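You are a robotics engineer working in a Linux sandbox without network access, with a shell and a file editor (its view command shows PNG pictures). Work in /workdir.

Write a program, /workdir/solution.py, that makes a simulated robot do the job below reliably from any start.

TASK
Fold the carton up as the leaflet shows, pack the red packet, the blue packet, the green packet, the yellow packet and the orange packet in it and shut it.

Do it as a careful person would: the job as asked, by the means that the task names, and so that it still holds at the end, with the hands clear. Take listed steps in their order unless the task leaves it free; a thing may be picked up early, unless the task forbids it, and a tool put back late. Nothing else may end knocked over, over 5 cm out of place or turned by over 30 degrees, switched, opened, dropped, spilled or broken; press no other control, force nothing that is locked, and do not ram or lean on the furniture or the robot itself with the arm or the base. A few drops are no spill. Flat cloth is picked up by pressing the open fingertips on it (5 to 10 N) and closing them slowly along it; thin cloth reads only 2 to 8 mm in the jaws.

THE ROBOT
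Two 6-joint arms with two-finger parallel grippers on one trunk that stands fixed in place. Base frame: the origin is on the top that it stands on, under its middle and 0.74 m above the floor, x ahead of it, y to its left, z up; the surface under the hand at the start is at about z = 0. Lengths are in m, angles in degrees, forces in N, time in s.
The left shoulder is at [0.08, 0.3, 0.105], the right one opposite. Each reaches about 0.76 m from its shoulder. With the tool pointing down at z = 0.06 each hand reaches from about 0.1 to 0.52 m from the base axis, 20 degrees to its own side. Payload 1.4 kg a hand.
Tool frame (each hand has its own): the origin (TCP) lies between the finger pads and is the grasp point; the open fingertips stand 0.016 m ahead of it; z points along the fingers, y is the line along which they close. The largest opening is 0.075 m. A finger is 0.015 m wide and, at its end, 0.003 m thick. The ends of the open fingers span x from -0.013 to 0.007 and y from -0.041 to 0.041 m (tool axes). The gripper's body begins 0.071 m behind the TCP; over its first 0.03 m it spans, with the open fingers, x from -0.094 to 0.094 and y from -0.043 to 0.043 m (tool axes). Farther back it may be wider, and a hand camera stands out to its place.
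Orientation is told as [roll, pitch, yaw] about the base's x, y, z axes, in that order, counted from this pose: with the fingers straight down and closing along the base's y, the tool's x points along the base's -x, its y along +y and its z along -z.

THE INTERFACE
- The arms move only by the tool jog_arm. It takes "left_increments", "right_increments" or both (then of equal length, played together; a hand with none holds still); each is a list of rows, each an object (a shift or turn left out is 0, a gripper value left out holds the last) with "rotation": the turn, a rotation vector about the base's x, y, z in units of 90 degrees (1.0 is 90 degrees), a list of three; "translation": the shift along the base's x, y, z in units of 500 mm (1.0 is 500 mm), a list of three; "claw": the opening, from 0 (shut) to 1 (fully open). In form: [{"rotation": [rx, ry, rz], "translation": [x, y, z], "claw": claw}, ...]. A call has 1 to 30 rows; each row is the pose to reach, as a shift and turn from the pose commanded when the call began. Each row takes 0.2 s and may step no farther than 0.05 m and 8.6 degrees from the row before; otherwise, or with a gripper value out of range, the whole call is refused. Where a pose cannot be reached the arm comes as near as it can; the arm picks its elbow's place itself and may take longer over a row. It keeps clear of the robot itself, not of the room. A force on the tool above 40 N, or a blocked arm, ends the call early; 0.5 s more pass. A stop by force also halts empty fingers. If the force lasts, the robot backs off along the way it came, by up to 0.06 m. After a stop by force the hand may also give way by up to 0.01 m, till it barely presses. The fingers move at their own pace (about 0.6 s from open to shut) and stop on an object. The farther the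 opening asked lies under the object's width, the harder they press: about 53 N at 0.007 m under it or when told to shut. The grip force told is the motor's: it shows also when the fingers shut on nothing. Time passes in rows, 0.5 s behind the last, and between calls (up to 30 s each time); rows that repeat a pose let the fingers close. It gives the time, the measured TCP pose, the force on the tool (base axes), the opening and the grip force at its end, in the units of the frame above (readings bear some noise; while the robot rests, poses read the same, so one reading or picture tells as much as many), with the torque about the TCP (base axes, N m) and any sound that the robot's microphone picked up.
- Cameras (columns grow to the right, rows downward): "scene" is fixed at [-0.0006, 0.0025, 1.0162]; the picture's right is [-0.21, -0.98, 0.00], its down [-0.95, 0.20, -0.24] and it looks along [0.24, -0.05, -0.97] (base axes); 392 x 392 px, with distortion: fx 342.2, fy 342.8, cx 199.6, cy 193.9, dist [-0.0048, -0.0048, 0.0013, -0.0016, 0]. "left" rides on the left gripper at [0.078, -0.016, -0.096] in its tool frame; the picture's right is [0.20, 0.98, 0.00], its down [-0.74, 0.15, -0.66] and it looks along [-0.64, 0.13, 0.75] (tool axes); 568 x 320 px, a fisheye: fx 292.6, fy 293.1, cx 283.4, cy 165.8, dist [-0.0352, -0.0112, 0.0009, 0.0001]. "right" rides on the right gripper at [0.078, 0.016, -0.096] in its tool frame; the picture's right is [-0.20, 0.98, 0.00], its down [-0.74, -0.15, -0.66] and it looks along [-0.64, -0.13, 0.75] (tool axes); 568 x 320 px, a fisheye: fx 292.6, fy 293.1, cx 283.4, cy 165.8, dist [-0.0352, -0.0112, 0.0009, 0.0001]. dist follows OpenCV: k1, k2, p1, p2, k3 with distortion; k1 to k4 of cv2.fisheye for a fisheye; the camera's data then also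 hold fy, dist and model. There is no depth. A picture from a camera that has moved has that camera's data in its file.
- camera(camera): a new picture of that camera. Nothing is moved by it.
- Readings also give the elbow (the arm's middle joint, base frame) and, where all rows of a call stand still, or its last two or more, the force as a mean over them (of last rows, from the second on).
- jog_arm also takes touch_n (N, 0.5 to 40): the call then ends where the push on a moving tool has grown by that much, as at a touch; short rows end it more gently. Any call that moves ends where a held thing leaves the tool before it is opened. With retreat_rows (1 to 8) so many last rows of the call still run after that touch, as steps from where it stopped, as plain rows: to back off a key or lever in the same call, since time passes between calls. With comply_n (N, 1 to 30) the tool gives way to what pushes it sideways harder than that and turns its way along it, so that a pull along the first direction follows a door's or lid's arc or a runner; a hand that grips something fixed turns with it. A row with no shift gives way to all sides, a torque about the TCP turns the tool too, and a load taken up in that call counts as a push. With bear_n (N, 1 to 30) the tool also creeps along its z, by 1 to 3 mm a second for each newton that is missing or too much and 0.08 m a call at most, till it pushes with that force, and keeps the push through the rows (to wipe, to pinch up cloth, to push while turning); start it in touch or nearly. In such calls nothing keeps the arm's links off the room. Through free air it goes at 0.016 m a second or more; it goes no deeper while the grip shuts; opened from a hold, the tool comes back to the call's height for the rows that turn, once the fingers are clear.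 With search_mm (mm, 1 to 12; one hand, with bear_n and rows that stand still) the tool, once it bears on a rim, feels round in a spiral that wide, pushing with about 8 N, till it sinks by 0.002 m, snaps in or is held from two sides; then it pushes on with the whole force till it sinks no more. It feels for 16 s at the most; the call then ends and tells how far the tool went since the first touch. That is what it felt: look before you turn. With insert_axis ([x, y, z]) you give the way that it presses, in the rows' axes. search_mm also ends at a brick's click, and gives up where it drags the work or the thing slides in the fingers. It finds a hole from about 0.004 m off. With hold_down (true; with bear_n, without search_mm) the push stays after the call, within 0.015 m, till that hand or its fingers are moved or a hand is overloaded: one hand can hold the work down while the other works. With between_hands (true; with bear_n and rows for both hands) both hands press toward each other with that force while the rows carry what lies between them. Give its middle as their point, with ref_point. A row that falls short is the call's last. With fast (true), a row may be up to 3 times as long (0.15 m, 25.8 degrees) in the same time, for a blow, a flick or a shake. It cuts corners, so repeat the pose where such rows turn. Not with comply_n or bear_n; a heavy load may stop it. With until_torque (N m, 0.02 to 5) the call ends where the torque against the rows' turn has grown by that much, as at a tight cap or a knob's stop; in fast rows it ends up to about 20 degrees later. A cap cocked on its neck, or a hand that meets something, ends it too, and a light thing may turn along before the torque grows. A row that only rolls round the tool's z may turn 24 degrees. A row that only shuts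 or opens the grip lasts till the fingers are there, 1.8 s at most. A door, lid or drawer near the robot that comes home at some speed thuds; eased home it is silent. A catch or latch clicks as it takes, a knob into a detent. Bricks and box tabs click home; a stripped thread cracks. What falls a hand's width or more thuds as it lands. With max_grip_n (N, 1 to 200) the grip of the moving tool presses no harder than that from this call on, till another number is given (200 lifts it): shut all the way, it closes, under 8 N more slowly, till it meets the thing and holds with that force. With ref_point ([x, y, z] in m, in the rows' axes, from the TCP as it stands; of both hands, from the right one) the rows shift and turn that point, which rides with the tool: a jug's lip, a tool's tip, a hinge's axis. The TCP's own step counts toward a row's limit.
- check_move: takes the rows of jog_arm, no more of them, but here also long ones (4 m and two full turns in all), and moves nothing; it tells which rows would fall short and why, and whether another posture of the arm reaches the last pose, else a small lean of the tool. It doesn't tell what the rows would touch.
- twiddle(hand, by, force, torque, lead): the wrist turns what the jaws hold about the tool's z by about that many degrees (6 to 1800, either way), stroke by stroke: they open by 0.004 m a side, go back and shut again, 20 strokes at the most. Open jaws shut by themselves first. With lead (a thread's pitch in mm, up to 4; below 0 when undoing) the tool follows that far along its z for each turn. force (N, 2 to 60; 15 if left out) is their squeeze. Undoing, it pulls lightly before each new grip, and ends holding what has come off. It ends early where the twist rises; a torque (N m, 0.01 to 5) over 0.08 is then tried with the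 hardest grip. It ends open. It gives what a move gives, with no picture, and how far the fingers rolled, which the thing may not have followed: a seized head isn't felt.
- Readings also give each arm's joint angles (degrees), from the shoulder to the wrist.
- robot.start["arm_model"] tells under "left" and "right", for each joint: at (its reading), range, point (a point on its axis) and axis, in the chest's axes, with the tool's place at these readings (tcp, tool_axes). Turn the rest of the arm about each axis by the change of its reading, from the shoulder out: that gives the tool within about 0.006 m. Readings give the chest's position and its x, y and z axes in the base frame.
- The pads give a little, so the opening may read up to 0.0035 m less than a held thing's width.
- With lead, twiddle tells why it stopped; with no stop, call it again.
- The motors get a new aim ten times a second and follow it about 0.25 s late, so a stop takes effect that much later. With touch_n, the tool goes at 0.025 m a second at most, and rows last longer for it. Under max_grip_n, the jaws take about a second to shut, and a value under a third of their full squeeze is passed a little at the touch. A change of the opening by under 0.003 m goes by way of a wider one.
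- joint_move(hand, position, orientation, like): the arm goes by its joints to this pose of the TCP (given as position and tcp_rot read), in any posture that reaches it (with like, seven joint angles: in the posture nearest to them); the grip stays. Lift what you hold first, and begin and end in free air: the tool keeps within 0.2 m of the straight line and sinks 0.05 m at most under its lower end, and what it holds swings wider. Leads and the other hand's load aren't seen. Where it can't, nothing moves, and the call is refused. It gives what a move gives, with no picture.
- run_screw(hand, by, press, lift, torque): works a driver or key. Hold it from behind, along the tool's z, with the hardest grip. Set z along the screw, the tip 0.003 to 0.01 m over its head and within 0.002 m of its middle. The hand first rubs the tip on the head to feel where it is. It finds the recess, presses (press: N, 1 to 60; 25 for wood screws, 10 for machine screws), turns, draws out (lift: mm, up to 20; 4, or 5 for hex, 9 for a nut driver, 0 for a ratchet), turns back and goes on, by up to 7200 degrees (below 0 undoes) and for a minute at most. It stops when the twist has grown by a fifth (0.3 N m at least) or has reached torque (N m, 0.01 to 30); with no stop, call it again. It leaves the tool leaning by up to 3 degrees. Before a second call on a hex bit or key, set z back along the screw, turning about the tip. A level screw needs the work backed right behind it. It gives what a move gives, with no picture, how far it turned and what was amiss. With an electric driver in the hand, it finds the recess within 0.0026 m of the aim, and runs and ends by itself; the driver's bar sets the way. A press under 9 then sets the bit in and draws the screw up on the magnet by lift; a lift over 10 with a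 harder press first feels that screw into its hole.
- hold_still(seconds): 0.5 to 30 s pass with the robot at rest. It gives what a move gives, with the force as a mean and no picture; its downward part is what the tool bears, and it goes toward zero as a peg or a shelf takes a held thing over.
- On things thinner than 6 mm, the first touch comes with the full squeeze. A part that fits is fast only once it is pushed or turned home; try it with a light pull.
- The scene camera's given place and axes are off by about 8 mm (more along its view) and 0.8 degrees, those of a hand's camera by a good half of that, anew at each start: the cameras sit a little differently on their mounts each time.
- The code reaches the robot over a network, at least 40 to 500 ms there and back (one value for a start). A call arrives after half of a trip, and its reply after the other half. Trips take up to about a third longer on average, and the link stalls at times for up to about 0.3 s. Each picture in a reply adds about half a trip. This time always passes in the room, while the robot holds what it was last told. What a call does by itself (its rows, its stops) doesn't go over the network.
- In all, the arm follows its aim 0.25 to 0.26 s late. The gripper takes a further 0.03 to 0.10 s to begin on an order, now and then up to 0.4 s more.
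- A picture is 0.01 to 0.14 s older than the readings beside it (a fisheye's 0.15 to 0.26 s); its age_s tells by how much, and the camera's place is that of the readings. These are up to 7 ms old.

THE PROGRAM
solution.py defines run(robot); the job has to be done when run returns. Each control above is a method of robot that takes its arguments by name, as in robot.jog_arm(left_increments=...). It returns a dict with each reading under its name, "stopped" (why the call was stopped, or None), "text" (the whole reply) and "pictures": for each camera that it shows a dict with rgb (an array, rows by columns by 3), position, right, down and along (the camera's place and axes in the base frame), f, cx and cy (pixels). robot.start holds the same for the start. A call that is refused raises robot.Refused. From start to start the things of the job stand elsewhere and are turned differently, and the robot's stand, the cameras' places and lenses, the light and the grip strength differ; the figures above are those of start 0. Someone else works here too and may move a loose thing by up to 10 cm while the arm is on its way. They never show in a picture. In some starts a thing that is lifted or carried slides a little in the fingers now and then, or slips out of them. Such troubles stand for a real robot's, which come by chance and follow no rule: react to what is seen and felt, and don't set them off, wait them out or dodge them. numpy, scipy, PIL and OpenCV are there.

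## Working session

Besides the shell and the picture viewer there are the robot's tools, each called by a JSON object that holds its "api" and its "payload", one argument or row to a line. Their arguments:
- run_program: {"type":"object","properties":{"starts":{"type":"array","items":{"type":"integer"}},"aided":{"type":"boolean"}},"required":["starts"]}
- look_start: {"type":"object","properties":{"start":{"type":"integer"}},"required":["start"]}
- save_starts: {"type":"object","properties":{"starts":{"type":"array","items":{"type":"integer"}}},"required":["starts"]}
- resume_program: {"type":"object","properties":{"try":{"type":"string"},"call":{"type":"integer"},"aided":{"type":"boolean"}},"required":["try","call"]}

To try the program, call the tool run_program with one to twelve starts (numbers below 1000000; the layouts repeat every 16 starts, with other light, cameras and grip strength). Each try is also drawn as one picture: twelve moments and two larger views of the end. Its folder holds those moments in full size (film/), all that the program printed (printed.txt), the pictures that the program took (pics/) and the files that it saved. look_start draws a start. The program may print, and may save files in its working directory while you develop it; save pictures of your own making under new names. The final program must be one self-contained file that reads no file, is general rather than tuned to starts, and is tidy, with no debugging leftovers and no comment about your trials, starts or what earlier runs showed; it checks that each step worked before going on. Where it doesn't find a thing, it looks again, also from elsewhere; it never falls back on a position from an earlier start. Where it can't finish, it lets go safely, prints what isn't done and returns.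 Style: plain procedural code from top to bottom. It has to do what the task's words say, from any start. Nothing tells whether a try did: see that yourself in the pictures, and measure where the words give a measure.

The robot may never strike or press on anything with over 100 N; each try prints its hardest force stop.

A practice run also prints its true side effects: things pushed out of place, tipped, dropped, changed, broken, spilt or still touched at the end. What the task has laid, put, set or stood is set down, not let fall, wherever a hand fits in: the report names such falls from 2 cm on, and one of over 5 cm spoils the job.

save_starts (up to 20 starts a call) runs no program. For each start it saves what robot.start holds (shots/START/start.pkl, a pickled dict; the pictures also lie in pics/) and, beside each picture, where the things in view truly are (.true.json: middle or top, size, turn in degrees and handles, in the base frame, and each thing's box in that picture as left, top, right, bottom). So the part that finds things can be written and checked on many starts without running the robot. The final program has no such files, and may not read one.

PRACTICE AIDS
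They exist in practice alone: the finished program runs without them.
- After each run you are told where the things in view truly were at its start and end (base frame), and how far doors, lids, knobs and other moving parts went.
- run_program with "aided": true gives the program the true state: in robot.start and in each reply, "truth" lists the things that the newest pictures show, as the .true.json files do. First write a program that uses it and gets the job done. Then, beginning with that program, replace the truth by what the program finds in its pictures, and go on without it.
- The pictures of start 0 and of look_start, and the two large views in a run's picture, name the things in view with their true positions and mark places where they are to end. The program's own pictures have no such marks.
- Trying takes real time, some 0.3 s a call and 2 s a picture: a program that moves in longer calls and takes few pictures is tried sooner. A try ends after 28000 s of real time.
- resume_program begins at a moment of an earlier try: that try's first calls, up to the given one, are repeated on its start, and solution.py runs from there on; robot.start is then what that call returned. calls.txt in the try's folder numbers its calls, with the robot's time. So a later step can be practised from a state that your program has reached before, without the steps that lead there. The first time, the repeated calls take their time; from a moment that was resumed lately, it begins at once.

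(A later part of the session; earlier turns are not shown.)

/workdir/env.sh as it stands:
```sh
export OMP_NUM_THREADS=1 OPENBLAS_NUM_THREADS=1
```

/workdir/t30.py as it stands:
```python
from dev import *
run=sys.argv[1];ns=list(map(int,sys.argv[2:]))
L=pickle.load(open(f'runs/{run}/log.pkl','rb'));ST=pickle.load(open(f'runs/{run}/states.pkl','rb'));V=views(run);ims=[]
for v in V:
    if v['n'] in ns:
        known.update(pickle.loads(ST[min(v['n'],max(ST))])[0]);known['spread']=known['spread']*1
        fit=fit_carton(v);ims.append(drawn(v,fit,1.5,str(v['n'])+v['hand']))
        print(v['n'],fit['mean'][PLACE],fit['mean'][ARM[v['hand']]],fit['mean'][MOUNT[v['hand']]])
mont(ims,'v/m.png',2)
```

```bash
cd /workdir; cat > br.sh <<'E'
# brief: looks, prints and troubles of a run number
for r in runs/$1_*; do echo $r; sed -n "/${2:-lift_side}/,\$p" $r/notes.txt | awk '/LOOK/{sub(/LOOK/,last);print;next} /PRINT|TROUBLE|!/{print;next} !/rest|let_go|leave_front/{last=$2}' | cut -c1-${3:-120} | uniq -f2 | head -${4:-40}; done
E
sh br.sh 054
```

```text
runs/054_start1
44 fold_side l 0.67 180,-26,1 err -3,-1,0 LS=86(+1) 0s
PRINT raising the right side wall: the edge slipped off the finger
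53 lift_side r 0.68 178,-19,1 err -5,-1,0 RS=6(+0) 4s
65 fold_side r 0.70 180,-18,1 err -3,-3,0 RS=85(+2) 0s
72 fold_ear l 0.64 182,-14,1 err -3,-1,1 LB=85(-3) 0s
79 fold_ear l 0.65 184,-11,1 err -2,2,1 LF=88(+0) 0s
86 fold_ear r 0.66 184,-17,0 err -2,-2,0 RF=-5(+6) RB=86(-3) 0s
93 fold_ear r 0.62 186,-18,0 err 0,-3,0 RF=88(-1) 0s
100 swing_box l 0.60 234,-8,-92 err -4,0,-359 F=22(-1) 4s
106 crease_top l 0.64 233,-8,-93 err -5,0,-360 F=10(-9) T=43(+5) I=9(+8) 7s
113 swing_box l 0.68 232,-14,-92 err -4,0,-359 F=18(-10) T=44(+6) I=11(+10) 3s
120 swing_box l 0.65 233,-16,-92 err -4,2,-359 F=21(-8) T=44(+5) I=10(+8) 3s
   ! 127 jog_arm heard: click, click
130 latch_front l 0.61 231,-16,-91 err -7,-1,-359 F=86(-3) I=112(+13) 4s
140 raise_back l 0.66 260,5,-89 err -6,0,0 I=115(+15) B=42 1s
149 fold_wing l 0.59 268,21,-109 err -5,-1,-360 I=115(+16) P=0(+5) RW=83 1s
158 fold_wing l 0.59 270,22,-108 err -5,-1,-360 I=115(+16) P=0(+8) LW=88 5s
166 fold_flap l 0.58 269,19,-107 err -5,-1,-360 I=116(+17) P=103(+41) 5s
170 take_front l 0.56 264,23,-86 err -5,-1,0 T=74(-6) I=119(+19) P=102(+41) 1s
187 shut_lid l 0.47 302,-115,-84 err 57,-360,0 B=87(+67) L=93(+94) P=85(+23) RW=84(-5) 12s
runs/054_start3
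PRINT raising the left side wall: the edge slipped off the finger
40 lift_side l 0.73 177,18,-2 err -10,1,0 LS=7(+0) 4s
52 fold_side l 0.67 179,17,-2 err -8,3,0 LS=84(+1) 4s
64 fold_side r 0.73 181,18,-1 err -7,2,1 RS=86(+1) 0s
71 fold_ear l 0.66 181,19,-1 err -7,3,1 LB=85(-3) 0s
78 fold_ear l 0.65 183,20,-1 err -5,3,1 LF=88(+0) 0s
85 fold_ear r 0.70 185,16,-2 err -5,2,0 RB=87(-1) 0s
92 fold_ear r 0.67 187,13,-2 err -3,-1,0 RF=87(-2) 0s
99 swing_box l 0.50 234,-9,-91 err -8,5,-359 F=22(-3) 3s
   ! 101 jog_arm stopped in row 11 (left hand): the held thing left the tool
107 crease_top l 0.62 241,-2,-92 err -9,5,-360 F=19(-6) T=39(+2) RB=82(-5) 1s
117 latch_front l 0.43 228,-44,-98 err -4,34,-360 F=57(+33) T=59(-5) I=45(+44) 16s
121 swing_box l 0.44 234,-42,-93 err -7,5,-360 F=56(+32) T=52(-13) I=52(+50) 13s
125 swing_box l 0.47 233,-25,-92 err -8,-7,-359 F=-9(-33) T=50(-14) I=51(+50) 16s
132 swing_box l 0.60 233,-5,-92 err -7,5,-359 F=24(-2) T=47(-18) I=56(+54) RB=83(-4) 4s
runs/054_start7
   ! 39 jog_arm the left forearm leant on something, up to 14 N
   ! 40 hold_still the left forearm leant on something, up to 15 N
   ! 41 jog_arm the right forearm leant on something, up to 14 N
PRINT raising the left side wall: the edge slipped off the finger
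45 lift_side l 0.76 176,-39,3 err -7,2,-1 LS=8(-1) 0s
57 fold_side l 0.72 178,-41,3 err -5,2,-1 LS=83(+2) 0s
   ! 58 jog_arm stopped in row 30 (left hand): the arm was blocked (hand on something outside)
PRINT raising the right side wall: a move was cut short
64 lift_side r 0.69 179,-40,3 err -4,2,0 RS=0(+0) 4s
PRINT raising the right side wall: the edge slipped off the finger
73 lift_side r 0.69 176,-33,3 err -7,3,-1 RS=6(-1) 4s
85 fold_side r 0.67 178,-34,3 err -5,1,-1 RS=87(+1) RF=-7(+12) 3s
   ! 87 jog_arm stopped in row 21 (left hand): the held thing left the tool
93 fold_ear l 0.72 180,-32,4 err -2,2,0 LB=87(-1) 0s
100 fold_ear l 0.70 180,-26,3 err -2,4,-1 LF=87(-1) 0s
107 fold_ear r 0.68 179,-29,2 err -3,1,-2 RB=87(+106) 4s
   ! 109 jog_arm the right forearm leant on something, up to 5 N
114 fold_ear r 0.71 179,-31,2 err -3,-1,-2 RF=88(+107) RB=87(+106) 3s
121 swing_box l 0.56 234,-7,-92 err -4,1,-360 F=24(+0) RF=94(+119) 4s
   ! 123 jog_arm stopped in row 13 (left hand): the held thing left the tool
128 crease_top l 0.62 224,-6,-90 err -6,1,0 F=16(-5) T=40(+4) RF=94(+120) 7s
135 swing_box l 0.63 233,-12,-92 err -5,3,-360 F=16(-10) T=45(+8) I=8(+5) RF=95(+127) 4s
142 swing_box l 0.55 234,-19,-91 err -6,3,-359 F=20(-7) T=44(+8) I=7(+4) RF=95(+130) 4s
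152 latch_front l 0.55 232,-48,-95 err -10,-3,-360 F=34(-9) T=29(-21) I=42(+25) RS=88(+5) RF=94(+129) 0s
156 swing_box l 0.69 234,-10,-92 err -5,3,-360 F=40(-2) T=27(-22) I=48(+31) RF=95(+130) 0s
166 latch_front l 0.52 227,-54,-98 err -8,2,-361 F=40(-3) T=62(+12) I=45(+22) RS=90(+7) RF=95(+130) 19s
170 swing_box l 0.55 234,-12,-92 err -6,4,-359 F=41(-2) T=61(+11) I=48(+24) RF=95(+130) 1s
180 latch_front l 0.56 234,-66,-95 err -9,-2,-361 F=5(-7) T=55(+6) I=53(+29) RS=91(+5) LF=86(+16) RF=94(+128) 17s
187 swing_box l 0.63 234,-10,-92 err -7,2,-360 F=19(-2) I=53(+29) RF=93(+128) 1s
197 latch_front l 0.60 239,5,-92 err -9,-1,-361 F=18(+6) T=55(+9) I=50(+28) RF=95(+129) RB=87(+106) 4s
TROUBLE locking the front wall did not work
```

```bash
cd /workdir && p(){ awk -v a=$2 -v b=$3 '$1+0>=a&&$1+0<=b' runs/$1/notes.txt | cut -c1-150; }; p 054_start1 171 180; echo; p 054_start1 121 128; echo; p 054_start3 100 115; echo; p 054_start7 101 103; grep -h -m1 swing_box runs/054_*/notes.txt
```

```text
171 shut_lid box=267,51,2,-86,0 I=99 L=-1 | l -44,-6,38 e-7,-1,-12 f0,0,2 w0 | r 227,-7,61 e1,-2,-2 f0,-1,0 w0
172 shut_lid box=241,168,2,-81,0 B=40 L=2 RB=88 red=287,385,19,9,0 blu=237,321,18,10,0 gre=305,277,19,9,0 | r 205,-9,100 e-4,-3,5 f2,-4,-1 w20
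173 shut_lid box=244,224,2,-84,0 B=26 red=292,438,19,6,0 blu=239,377,18,7,0 gre=304,330,19,6,0 | r 246,-8,52 e1,-5,1 f5,0,4 w74
174 shut_lid box=244,225,2,-84,0 B=27 | l 149,-4,80 e-2,-4,-3 f-1,1,1 w0 | r 247,-7,52 e1,-5,1 f2,0,1 w74
175 shut_lid red=292,439,19,6,0 | l 153,-1,83 e3,-1,-1 f-1,0,1 w0
176 shut_lid box=244,226,2,-84,0 L=1 red=292,440,19,6,0 blu=239,379,18,7,0 gre=304,331,19,6,0 | l 167,0,83 e6,0,5 f-1,0,2 w0 | r 247,-8,52 e-1,-5,1 f2
177 insist | l 167,1,84 e6,1,7 f0,1,2 w0
178 insist | l 166,-1,82 e4,-1,4 f1,0,3 w0
179 insist | l 162,-3,75 e1,-3,-2 f1,0,2 w0
180 shut_lid box=244,238,2,-84,0 B=23 L=-1 red=293,451,19,6,0 blu=240,391,18,6,0 gre=304,343,19,6,0 | l 173,-2,66 e4,-1,2 f0,0,2 w0 | r 253,-10,40 e-2

121 roll_front box=237,-18,1,267,0 B=2 RB=88 | l -131,42,51 e0,0,0 f-1,0,2 w0 | r 55,-21,-5 e8,-3,-10 f-3,0,18 w0
122 roll_front F=84 I=37 LF=91 LS=90 RS=92 T=85 | l -54,41,35 e7,-2,14 f-1,-1,14 w30
123 rest F=88 I=38 LF=90 RS=90 T=97
124 latch_front box=238,-16,2,267,0 I=51 RF=90 | l -54,42,24 e5,0,4 f-4,-2,2 w24 | r 291,86,126 e1,-1,1 f0,-3,-2 w0
125 latch_front box=239,-23,8,266,6 F=91 I=99 LF=92 RF=92 T=71 yel=326,-401,18,170,0 ora=301,-315,18,170,0 | l -55,43,37 e14,4,18 f1,2,3 w14
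126 latch_front box=238,-14,3,268,1 F=90 I=113 LF=90 RF=90 RS=89 T=67 | l -60,45,25 e0,2,3 f4,3,2 w8
127 latch_front box=238,-15,2,268,0 I=100 T=81 | l -61,42,20 e1,-1,2 f0,0,16 w9
128 latch_front F=89 I=98 T=80 | l -64,44,101 e-2,1,1 f-1,1,-3 w45

100 crease_top box=244,-14,1,267,0 B=6 L=4 RB=87 RF=88 yel=287,-279,19,-33,5 | l -113,31,14 e0,-3,-2 f-2,-4,1 w26 | r 49,-30,-2 e5,-6,-7 f-2,-1,16 w0
103 crease_top box=244,-13,2,267,0 F=16 I=12 T=68 yel=287,-280,18,-33,0 | l -113,36,20 e7,1,6 f-4,-2,4 w23
104 rest
105 crease_top box=250,-7,4,268,2 B=3 F=24 I=1 T=37 | l -126,30,78 e0,0,1 f1,0,-2 w30 | r -18,20,129 e-68,50,64 f0,1,-2 w0
107 LOOK l 0.62 241,-2,-92 err -9,5,-360 F=19(-6) T=39(+2) RB=82(-5) 1s
108 roll_front box=238,-24,2,268,0 B=6 LF=87 T=36 yel=283,-289,18,-29,0 | l -158,49,45 e0,-1,0 f-2,0,3 w0 | r 34,-25,4 e9,-12,-1 f-2,2,2 w0
109 roll_front box=237,-26,2,267,0 F=52 I=10 LF=91 LS=90 RS=90 T=103 yel=281,-290,18,-28,0 | l -72,48,46 e11,-1,25 f-3,-1,21 w30
110 rest LF=94
111 latch_front box=238,-26,2,267,0 LF=95 RF=97 RS=89 T=104 yel=282,-291,18,-27,0 | l -69,48,48 e14,0,28 f-3,-3,13 w25 | r 214,124,186 e-66,38,61 f-1,
112 latch_front box=239,-27,5,267,3 B=2 F=26 I=9 LF=86 LS=87 RF=87 RS=87 T=113 yel=282,-292,18,-26,0 | l -86,51,46 e1,3,27 f1,2,4 w12
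113 latch_front box=232,-65,8,264,6 F=23 I=1 LF=87 LS=84 RS=85 T=69 yel=281,-298,18,-19,0 | l -131,45,21 e-3,0,-1 f4,4,0 w4
114 latch_front box=232,-68,8,264,6 I=2 T=68 yel=280,-299,18,-18,0 | l -144,34,0 e-11,-11,-18 f1,0,7 w5
115 latch_front box=232,-78,8,262,6 F=24 T=65 yel=279,-302,18,-14,0 | l -148,43,101 e-4,4,1 f-1,0,-2 w45

101 fold_ear | l -3,50,3 e-2,4,-2 f-1,0,12 w0 | r 119,-52,61 e22,44,37 f0,0,2 w37
103 fold_ear | r 55,-38,70 e28,42,45 f-1,-2,0 w4
94 swing_box box=185,-13,2,0,0 LS=90 | l 1,92,20 e-1,-1,-2 f0,1,6 w2 | r 125,-300,124 e0,-3,-1 f-3,1,-2 w0
93 swing_box box=190,17,2,-2,0 LS=90 | l -5,96,20 e-2,1,-2 f1,1,5 w2 | r 132,-324,125 e1,-2,0 f-2,1,-2 w0
115 swing_box box=182,-28,2,3,0 LS=90 | l -1,94,21 e0,-2,-1 f2,2,5 w2 | r 146,-245,163 e33,43,38 f5,-1,2 w0
```

```bash
cd /workdir && . ./env.sh && sed -i 's/drawn(v,fit,1.5/drawn(v,fit,float(os.environ.get("S",1))/; /print(v/d; s/mont(ims,.v.m.png.,2)/mont(ims,"v\/m.png",3 if len(ims)>4 else 2)/' t30.py && python3 t30.py 054_start1 93 106 130 140 158 166
```

```text
(no output)
```

View /workdir/v/m.png

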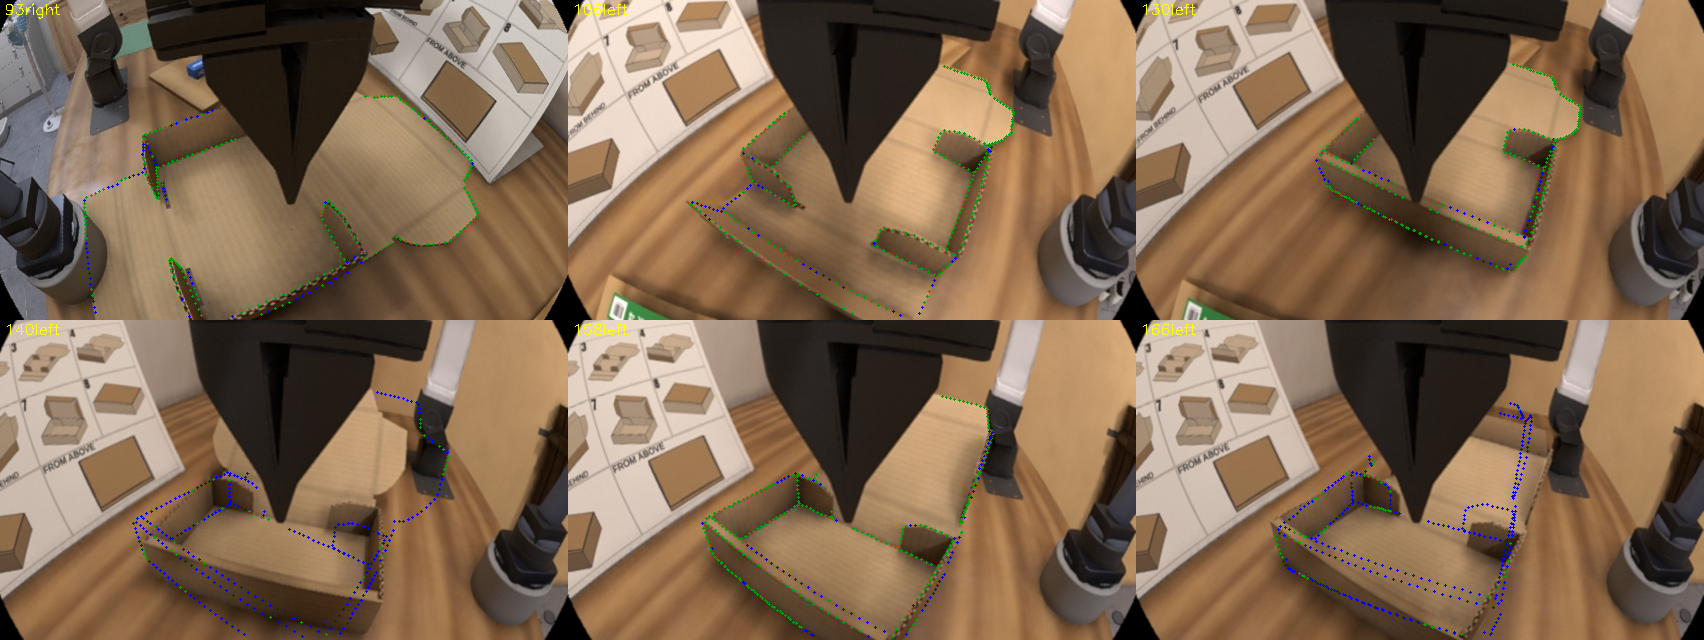

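```bash
cd /workdir && wc -l src/*.py && cat mk.sh && cat src/mot.py
```

```text
   48 src/cam.py
   46 src/dev0.py
   58 src/dev1.py
   22 src/e1.py
    7 src/e10.py
    9 src/e11.py
    5 src/e12.py
    8 src/e13.py
   11 src/e14.py
    8 src/e15.py
    6 src/e16.py
    7 src/e17.py
    3 src/e18.py
   19 src/e2.py
   14 src/e20.py
    2 src/e21.py
   19 src/e22.py
   20 src/e23.py
    2 src/e24.py
   21 src/e3.py
   26 src/e4.py
   22 src/e5.py
   32 src/e6.py
   26 src/e7.py
   22 src/e8.py
   15 src/e9.py
  131 src/fold.py
  123 src/front.py
  108 src/kin.py
  138 src/lid.py
  127 src/look.py
  222 src/mot.py
    1 src/off0.py
    0 src/pack.py
  292 src/see.py
 1620 total
cd /workdir; cat src/kin.py src/cam.py src/see.py src/mot.py src/look.py src/fold.py src/front.py src/lid.py src/pack.py src/dev1.py src/$1.py > solution.py
[ -n "$2" ] && python3 -c "
import pickle,base64;print('RESUME=',($3,base64.b64encode(pickle.load(open('runs/$2/states.pkl','rb'))[$3])))" >> solution.py
true


# ---------------------------------------------------------------- moving the soft arms
STIFFNESS = np.array([80.0, 80, 80, 10, 10, 10])
TIP = np.array([0.0015, 0.0, 0.016])
OPENING = 0.075
arms = {hand: {'lead': 1.0} for hand in HANDS}
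world = {}


class Trouble(Exception):
    """A step has gone wrong and may be tried again."""


class Unfinished(Exception):
    """The job cannot be finished."""


def take_reply(reply):
    world['reply'] = reply
    world['clicks'] += reply.get('text', '').count('click')
    for hand in HANDS:
        arms[hand].update(read=joints_for(hand, tool_read(reply, hand)), width=reply[hand + '_gripper_width'])
    return reply


def tool(hand):
    """Where the tool truly is, by the readings and the calibration."""
    return truly(hand, arms[hand]['read'], known['mean'][ARM[hand]])


def tip(hand):
    return apply(tool(hand), TIP)


def jacobian(hand, q):
    T, points, axes = chain(hand, q)
    return np.hstack([np.cross(axes, apply(T, TIP) - points), axes]).T


def friction(q):
    """How far each joint trails its aim while it moves."""
    return np.radians([0.45, 0.55 + 0.11 * abs(5.4 + 8.1 * np.sin(q[1])), 1.07, 1.12, 1.0, 0.85])


def blend(A, B, share):
    R = turn(share * turn_vector(B[:3, :3] @ A[:3, :3].T)) @ A[:3, :3]
    return frame(R, apply(A, TIP) * (1 - share) + apply(B, TIP) * share - R @ TIP)


def apart(A, B):
    return np.linalg.norm(A[:3, 3] - B[:3, 3]), np.degrees(np.linalg.norm(turn_vector(A[:3, :3] @ B[:3, :3].T)))


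def take_over(hand):
    """Make the arm's aim known again by sending it to where it stands."""
    arm = arms[hand]
    T = forward(hand, np.clip(arm['read'], Q_LOW + 0.02, Q_HIGH - 0.02))
    angles = Rotation.from_matrix(T[:3, :3] @ DOWN).as_euler('xyz', degrees=True)
    try:
        take_reply(world['robot'].joint_move(hand=hand, position=T[:3, 3].tolist(), orientation=angles.tolist()))
    except world['robot'].Refused:
        pass
    arm['sent'] = joints_for(hand, T)


def send(tracks, tries=3, **options):
    """Play rows of (joint aims, claw) for one or both hands."""
    rows = {hand: [] for hand in tracks}
    last = {hand: arms[hand]['sent'] for hand in tracks}
    for step in zip(*tracks.values()):
        step = {hand: (np.clip(q, Q_LOW + 0.01, Q_HIGH - 0.01), claw) for hand, (q, claw) in zip(tracks, step)}
        gaps = np.array([apart(forward(hand, last[hand]), forward(hand, step[hand][0])) for hand in tracks])
        parts = int((gaps / (0.045, 8.0)).max()) + 1
        for hand, (q, claw) in step.items():
            rows[hand] += [(last[hand] + (q - last[hand]) * (i + 1) / parts, claw) for i in range(parts)]
            last[hand] = q
    for first in range(0, len(next(iter(rows.values()))), 30):
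        arguments = {}
        for hand in tracks:
            start = forward(hand, arms[hand]['sent'])
            arguments[hand + '_increments'] = []
            for q, claw in rows[hand][first:first + 30]:
                T = forward(hand, q)
                arguments[hand + '_increments'].append({
                    'translation': ((T - start)[:3, 3] / 0.5).tolist(),
                    'rotation': (turn_vector(T[:3, :3] @ start[:3, :3].T) / (np.pi / 2)).tolist(),
                    'claw': float(claw)})
                arms[hand]['sent'] = q
        reply = take_reply(world['robot'].jog_arm(**arguments, **options))
        short = re.search(r'out of reach.*?row (\d+)', reply['text']) or re.search(r'row (\d+).*left the tool', reply['text'])
        if reply['stopped'] or short:
            for hand in tracks:
                take_over(hand)
            if short and tries:
                return send({hand: rows[hand][first + int(short[1]):] for hand in tracks}, tries - 1, **options)
            for hand in tracks:
                arms[hand].update(way=np.zeros(6), aim=tool(hand), force=np.zeros(6))
            raise Trouble('a move was cut short')


def pose(T=None, claw=None, force=None, pace=0.02, rows=1, finger=0, lead=None):
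    """One stop on a hand's way: tool frame, claw, the force it bears on with (at finger mm along its y), and the way per row."""
    if force is not None:
        force = np.r_[force, np.cross(T[:3, 1] * finger / 1000, force) if finger else np.zeros(3)]
    return dict(aim=T, claw=claw, force=force, pace=pace, rows=rows, lead=1.0 if lead is None and T is not None else lead)


def move(tight=None, grip=None, **ways):
    """Lead the hands through their stops; the k-th stops of both hands are reached together."""
    tracks = {hand: [] for hand in ways}
    ways = {hand: way if isinstance(way, list) else [way] for hand, way in ways.items()}
    for k in range(max(map(len, ways.values()))):
        stops, count = {}, 1
        for hand, way in ways.items():
            stop = dict(way[k] if k < len(way) else pose())
            if stop['force'] is None and stop['aim'] is not None:
                stop['force'] = np.zeros(6)
            stops[hand] = stop = {key: arms[hand][key] if value is None else value for key, value in stop.items()}
            far, turned = apart(arms[hand]['aim'], stop['aim'])
            count = max(count, stop['rows'], int(max(far / stop['pace'], turned / 7.0)) + 1)
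        for hand, stop in stops.items():
            arm = arms[hand]
            before = joints_to(hand, arm['aim'])
            for share in np.arange(1, count + 1) / count:
                q = joints_to(hand, blend(arm['aim'], stop['aim'], share))
                if (q < Q_LOW - 0.03).any() or (q > Q_HIGH + 0.03).any():
                    raise Trouble('the %s arm does not reach there' % hand + str(np.degrees(q)))
                force = arm['force'] * (1 - share) + np.asarray(stop['force']) * share
                arm['way'] = np.clip(arm['way'] + (q - before) / np.radians(0.15), -1, 1)
                lead = arm['way'] * friction(q) * (arm['lead'] * (1 - share) + stop['lead'] * share) + np.radians([0, -0.14, -0.15, 0, 0, 0])
                aim = q + lead + jacobian(hand, q).T @ force / STIFFNESS
                tracks[hand].append((aim, arm['claw'] + (stop['claw'] - arm['claw']) * share))
                before = q
            arm.update(aim=stop['aim'], claw=stop['claw'], lead=stop['lead'], force=np.asarray(stop['force'], float))
    for track in tracks.values():
        track.append(track[-1])
    send(tracks, **({'max_grip_n': grip} if grip else {}))
    if tight:
        settle(list(ways), tight)


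def settle(hands, tolerance):
    """Take out what friction has left between the free hands and their aims."""
    for _ in range(3):
        tracks = {}
        for hand in hands:
            arm = arms[hand]
            if not arm['force'].any() and astray(hand) > tolerance:
                q = joints_to(hand, arm['aim'])
                miss = np.clip(q - arm['read'], -0.03, 0.03)
                counts = np.abs(miss) * np.linalg.norm(jacobian(hand, q)[:3], axis=0) > 0.4 * tolerance
                onward = np.sign(miss) * (arm['sent'] - arm['read']) > 0.4 * friction(q)
                aim = np.where(onward, arm['sent'] + miss, q + np.sign(miss) * friction(q) * 0.9)
                arm['way'] = np.where(counts, np.sign(miss), arm['way'])
                tracks[hand] = [(np.where(counts, aim, arm['sent']), arm['claw'])]
        if not tracks:
            return
        send(tracks)


def astray(hand):
    """How far the fingertip is from its aim."""
    return np.linalg.norm(tip(hand) - apply(arms[hand]['aim'], TIP))


def other(hand):
    return 'left' if hand == 'right' else 'right'


def cos_sin(degrees):
    return np.cos(np.radians(degrees)), np.sin(np.radians(degrees))


def spot(site, hand, x, y, z, lean=0, pitch=-10, yaw=0, finger=0):
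    """A tool frame from its fingertip in mm; y, lean and finger count toward the hand's own side."""
    s = SIDE[hand]
    for eased in range(0, 30, 2):
        R = site[:3, :3] @ rz(np.radians(s * yaw)) @ rx(np.radians(-s * lean)) @ ry(np.radians(pitch - eased)) @ DOWN
        T = frame(R, apply(site, np.array([x, s * y, z]) / 1000) - R @ (TIP + [0, s * finger / 1000, 0]))
        if joints_for(hand, T)[3] < np.radians(80):
            break
    return T


def toward(site, hand, x, y, z):
    return site[:3, :3] @ (x, SIDE[hand] * y, z)


def above(T, height=0.065, claw=None):
    return pose(frame(p=(0, 0, max(0, height - apply(T, TIP)[2]))) @ T, claw, pace=0.035)


def raised(hand, height=0.065):
    return [pose(force=(0, 0, 0), rows=2)] * bool(arms[hand]['force'].any()) + [above(arms[hand]['aim'], height)]


def rest(seconds):
    take_reply(world['robot'].hold_still(seconds=seconds))


def parked(hand):
    return pose(spot(np.eye(4), hand, 310, 310, 125, 8, -15), pace=0.04)


def begin(robot):
    forget()
    world.update(robot=robot, clicks=0)
    take_reply(robot.hold_still(seconds=0.5))
    for hand, arm in arms.items():
        arm.update(sent=arm['read'], aim=tool(hand), way=np.zeros(6), force=np.zeros(6), lead=1.0,
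                   claw=np.clip(arm['width'] / OPENING, 0, 1))


def let_go():
    """Take the load off both hands, open them a little and lift them clear."""
    for hand, arm in arms.items():
        try:
            claw = min(1, arm['width'] / OPENING + 0.2)
            move(grip=200, **{hand: [pose(tool(hand), lead=0, rows=2), pose(claw=claw, rows=3), above(tool(hand), 0.085)]})
        except Trouble as trouble:
            print('While letting go:', trouble)
```

```bash
cd /workdir && cat src/look.py && cat src/fold.py
```

```text
# ---------------------------------------------------------------- looking at the carton
ROOM = np.eye(4)
# Fingertip x, y, z, lean, pitch and yaw of a hand whose camera sees the middle of the table.
OVERVIEWS = [(203, 95, 124, 0, -4, -75), (340, 130, 114, 0, 0, -100), (190, 120, 120, 5, -8, -35)]
LID_VIEWS = [(230, 105, 130, 0, -22, -85), (310, 110, 130, 0, -22, -115), (180, 90, 130, 0, -22, -60)]
CLOSE_VIEWS = [(320, 100, 75, 25, -5, -45), (250, 50, 70, 55, -5, 0), (170, 70, 75, 25, -22, -8), (187, 96, 65, -8, -10, -13)]


def carton():
    return box_frame(known['mean'])


def bend(name):
    return known['mean'][BENDS[CREASES.index(name)]]


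def expect(name, angle, spread=6.0):
    suppose([BENDS[CREASES.index(name)]], angle, spread)


def expect_at(box, spread=8.0):
    suppose(PLACE, (*box[:2, 3] * 1000, np.degrees(np.arctan2(box[1, 0], box[0, 0]))), (spread, spread, spread / 2))


def take_view(hand):
    picture = world['robot'].camera(camera=hand)['pictures'][hand]
    return prepare(hand, picture, *({name: arms[name][key] for name in HANDS} for key in ('read', 'width')))


def share_found(fit, names=tuple(PANELS)):
    chosen = np.isin(fit['names'], names)
    return fit['hits'][chosen].sum() / (fit['worth'][chosen].sum() + 1)


def best_fit(view, index, choices, spreads):
    """The best of the fits that start from each of these beliefs."""
    fits = []
    for choice in choices:
        before = {key: value.copy() for key, value in known.items()}
        suppose(index, choice, spreads)
        fits.append(fit_carton(view))
        known.update(before)
    return max(fits, key=lambda fit: fit['score'])


def look(hand, doubts=(), touched=True):
    """Bring the beliefs in line with a new picture, trying other angles for creases in doubt. Tells whether it fits."""
    view = take_view(hand)
    loose = np.r_[PLACE, BENDS, ARM[hand][12:15]]
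    drift = np.r_[5, 5, 2, np.where(known['mean'][BENDS] > 8, 2, 0.2)] * (1 if touched else 0.05)
    known['spread'][loose, loose] += np.r_[drift, [0.4] * 3] ** 2
    fit = fit_carton(view)
    if share_found(fit) < 0.42:
        around = [(x, y, 0) for x in range(-90, 91, 45) for y in range(-90, 91, 45)]
        fit = best_fit(view, PLACE, known['mean'][PLACE] + around, (18, 18, 9))
        if share_found(fit) < 0.36:
            return False
        suppose(PLACE, fit['mean'][PLACE], (4, 4, 2))
        fit = fit_carton(view)
    for name in doubts:
        if share_found(fit, [name]) < 0.5:
            index = [BENDS[CREASES.index(name)]]
            rival = best_fit(view, index, range(0, 121, 20), 8)
            if rival['score'] > fit['score'] + 3:
                fit = rival
                suppose(index, fit['mean'][index], 4)
    believe(fit)
    return True


def go_look(hand, place, claw=0):
    move(**{hand: pose(spot(ROOM, hand, *place), claw, pace=0.04), other(hand): parked(other(hand))})


def inspect(hand, doubts=()):
    views = [(viewer, place) for viewer in (hand, other(hand)) for place in OVERVIEWS]
    for viewer, place in views if bend('back') < 15 else [('left', place) for place in LID_VIEWS]:
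        go_look(viewer, place)
        if look(viewer, doubts):
            return
    raise Unfinished('the carton is not to be seen')


def find_carton():
    """Find the flat blank, and learn from it and from the fingers how the cameras and the joints truly lie."""
    found = False
    for hand in HANDS:
        for place in OVERVIEWS:
            go_look(hand, place, 1)
            view = take_view(hand)
            believe(fit_mount(view))
            fit = fit_carton(view) if found else None
            if not found or share_found(fit) < 0.5:
                fit = best_fit(view, PLACE, blank_places(view), (15, 15, 4))
            if share_found(fit) > 0.5:
                believe(fit)
                found = True
    if not found:
        raise Unfinished('the blank is not to be seen')


def calibrate():
    for hand in HANDS:
        for place in CLOSE_VIEWS:
            go_look(hand, place)
            look(hand, touched=False)


def attempt(what, step, check, tries=4):
    """Do a step, and again as long as its check tells that it has not worked."""
    for _ in range(tries):
        try:
            step()
        except Trouble as trouble:
            print(f'{what}: {trouble}')
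            let_go()
        if check():
            return
    raise Unfinished(what + ' did not work')


def bent(hand, least, *names):
    """Look, and tell whether these creases stand at this angle at least."""
    inspect(hand, names)
    return min(map(bend, names)) >= least


# ---------------------------------------------------------------- the side walls and the ears
def between(A, B, share):
    R = turn(share * turn_vector(B[:3, :3] @ A[:3, :3].T)) @ A[:3, :3]
    return frame(R, A[:3, 3] * (1 - share) + B[:3, 3] * share)


def lies_at(goal, far, turned):
    return all(np.less(apart(carton(), goal), (far, turned)))


def slide_blank(goal):
    """Slide the blank by its flat lid, under a fingertip of each hand."""
    box, ways = carton(), {}
    for hand in HANDS:
        at = lambda site, z: spot(site, hand, 138, 76, z, 27, -5)
        way = apply(at(goal, 3), TIP) - apply(at(box, 3), TIP)
        force = 4.5 * way / (np.linalg.norm(way) + 0.004) + (0, 0, -5)
        ways[hand] = [pose(at(box, 75), 0, pace=0.04), pose(at(box, 16)), pose(at(box, 4), force=(0, 0, -5), rows=4),
                      pose(force=force), *(pose(at(between(box, goal, k), 4), force=force, pace=0.01) for k in (0.35, 0.7, 1.08)),
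                      pose(rows=2), pose(at(goal, 8), rows=2), pose(at(goal, 70))]
    move(**ways)
    expect_at(goal, 14)


def place_blank(far=0.025):
    """Bring the blank square between the arms, on the side of the table where its lid had room."""
    goal = world.setdefault('place', placed(0.178, np.clip(apply(carton(), (0.12, 0, 0))[1], -0.027, 0.027), 0))
    lies_well = lambda: lies_at(goal, far, 6) and abs(carton()[1, 3]) < 0.042

    def check():
        inspect('left')
        return lies_well()

    if not lies_well():
        attempt('placing the blank', lambda: slide_blank(goal), check, 6)


def hold_down(site, hand, x=0, y=36, lean=32, press=16):
    at = lambda z: spot(site, hand, x, y, z, lean)
    return [pose(at(70), 0, pace=0.04), pose(at(16)), pose(at(5), rows=4), pose(force=(0, 0, -press), rows=3, lead=0)]


def lift_side(hand):
    """Press a finger pad square against the flat side wall's edge and carry it up, so that it stays a little open."""
    box = carton()

    def arc(angle, press, lift=0, out=0, rows=3):
        c, s = cos_sin(angle)
        T = spot(box, hand, 0, 96.5 + (45 + out) * c, 0.5 + (45 + out) * s, 5 - 0.48 * angle, 0, finger=37.5)
        return pose(T, 1, toward(box, hand, 0, -press * c, lift - 0.7 * press * s), rows=rows)

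    beside = arc(0, 0, out=6)['aim']
    move(**{other(hand): hold_down(box, other(hand), press=26),
            hand: [above(beside, 0.07, 1), above(beside, 0.014), arc(0, 0, -6, 4, 4), pose(), arc(0, 19, -6, rows=5), pose()]})
    move(**{hand: [arc(angle, 17, min(2.5, angle / 4)) for angle in (0, 5, 10, 15, 20, 26, 32, 39, 46)]})
    rest(2)
    slipped = astray(hand) > 0.02
    move(**{hand: [arc(34, 8), arc(24, 0), arc(22, 0, out=14)]})
    expect(hand + ' side', 2 if slipped else 15)
    if slipped:
        raise Trouble('the edge slipped off the finger')


def fold_side(hand, goal=146):
    """Get under the lifted side wall and push it well past upright, since it springs back."""
    box, start = carton(), bend(hand + ' side')
    at = lambda y, z: spot(box, hand, 0, y, z, 38, -6, finger=37.5)

    def place(angle, off=1.5):
        c, s = cos_sin(angle)
        y, z = (96.5 + 45 * c + off * s, 1.5 + 45 * s - off * c) - 8 * np.array(cos_sin(max(angle, 52)))
        return y, max(z, 5.5)

    def arc(angle):
        c, s = cos_sin(angle)
        push = np.interp(angle - start, (0, 15, 70), (1, 3.5, 5.5)) + np.interp(angle, (goal - 20, goal), (0, 5))
        return pose(at(*place(angle)), force=toward(box, hand, 0, -push * s, push * min(c, 0.6)), finger=37.5 * SIDE[hand], rows=2)

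    y, z = place(start, 6)
    if not arms[other(hand)]['force'].any():
        move(**{other(hand): hold_down(box, other(hand)), hand: pose(at(y + 20, 70), 1, pace=0.04)})
    move(**{hand: [pose(at(y + 18, z + 10), 1, rows=3), pose(at(y + 14, z), rows=3), pose(at(y, z), rows=3)]})
    move(**{hand: [arc(angle) for angle in np.arange(start + 4, 100, 10)]})
    expect(hand + ' side', max(start, 45), 15)
    if astray(hand) > 0.02:
        raise Trouble('the finger stuck under the wall')
    move(**{hand: [arc(angle) for angle in np.linspace(106, goal, 5)]})
    rest(4)
    move(**{hand: [pose(at(69, 32), rows=3), pose(at(88, 65), rows=3)],
            other(hand): [pose(), pose(), *raised(other(hand))]})
    for name, angle in (('side', 83), ('front ear', -7), ('back ear', -7)):
        expect(f'{hand} {name}', angle)


def raise_side(hand):
    name = hand + ' side'

    def step():
        place_blank()
        if bend(name) < 13:
            lift_side(hand)
        fold_side(hand)

    attempt(f'raising the {name} wall', step, lambda: bent(hand, 78, name), 6)


def fold_ear(hand, name):
    """Take an ear loosely between the fingers and twist it round its corner while the other hand holds the base down."""
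    place_blank()
    box, s, end, start = carton(), SIDE[hand], 1 if 'back' in name else -1, max(0, bend(name))

    def at(angle, z=24, askew=0):
        site = box @ hinged((end * 63.2, s * 99, 24), (0, s * 0.05, 1), -end * s * angle)
        return spot(site, hand, end * 100, 99, z, 0, -20, 180 * (end < 0) - end * askew)

    askew = max(0, 20 - start)
    move(**{other(hand): hold_down(box, other(hand), 0, 42, 30, 14),
            hand: [pose(at(start, 70, askew), 0.5, pace=0.04), pose(), pose(), pose(at(start, askew=askew))]})
    move(**{hand: [pose(at(start + askew), 0.06, rows=4)] + [pose(at(angle)) for angle in np.linspace(start + askew, 155, 10)[1:]]})
    rest(3)
    move(**{hand: [pose(at(angle)) for angle in (135, 115, 95)] + [pose(claw=0.25, rows=2), pose(at(95, 70))],
            other(hand): [pose()] * 3 + raised(other(hand))})
    expect(name, 88)


def fold_ears():
    for hand in HANDS:
        for name in (hand + ' back ear', hand + ' front ear'):
            attempt('folding the ' + name, lambda: fold_ear(hand, name), lambda: bent(hand, 78, name))
```

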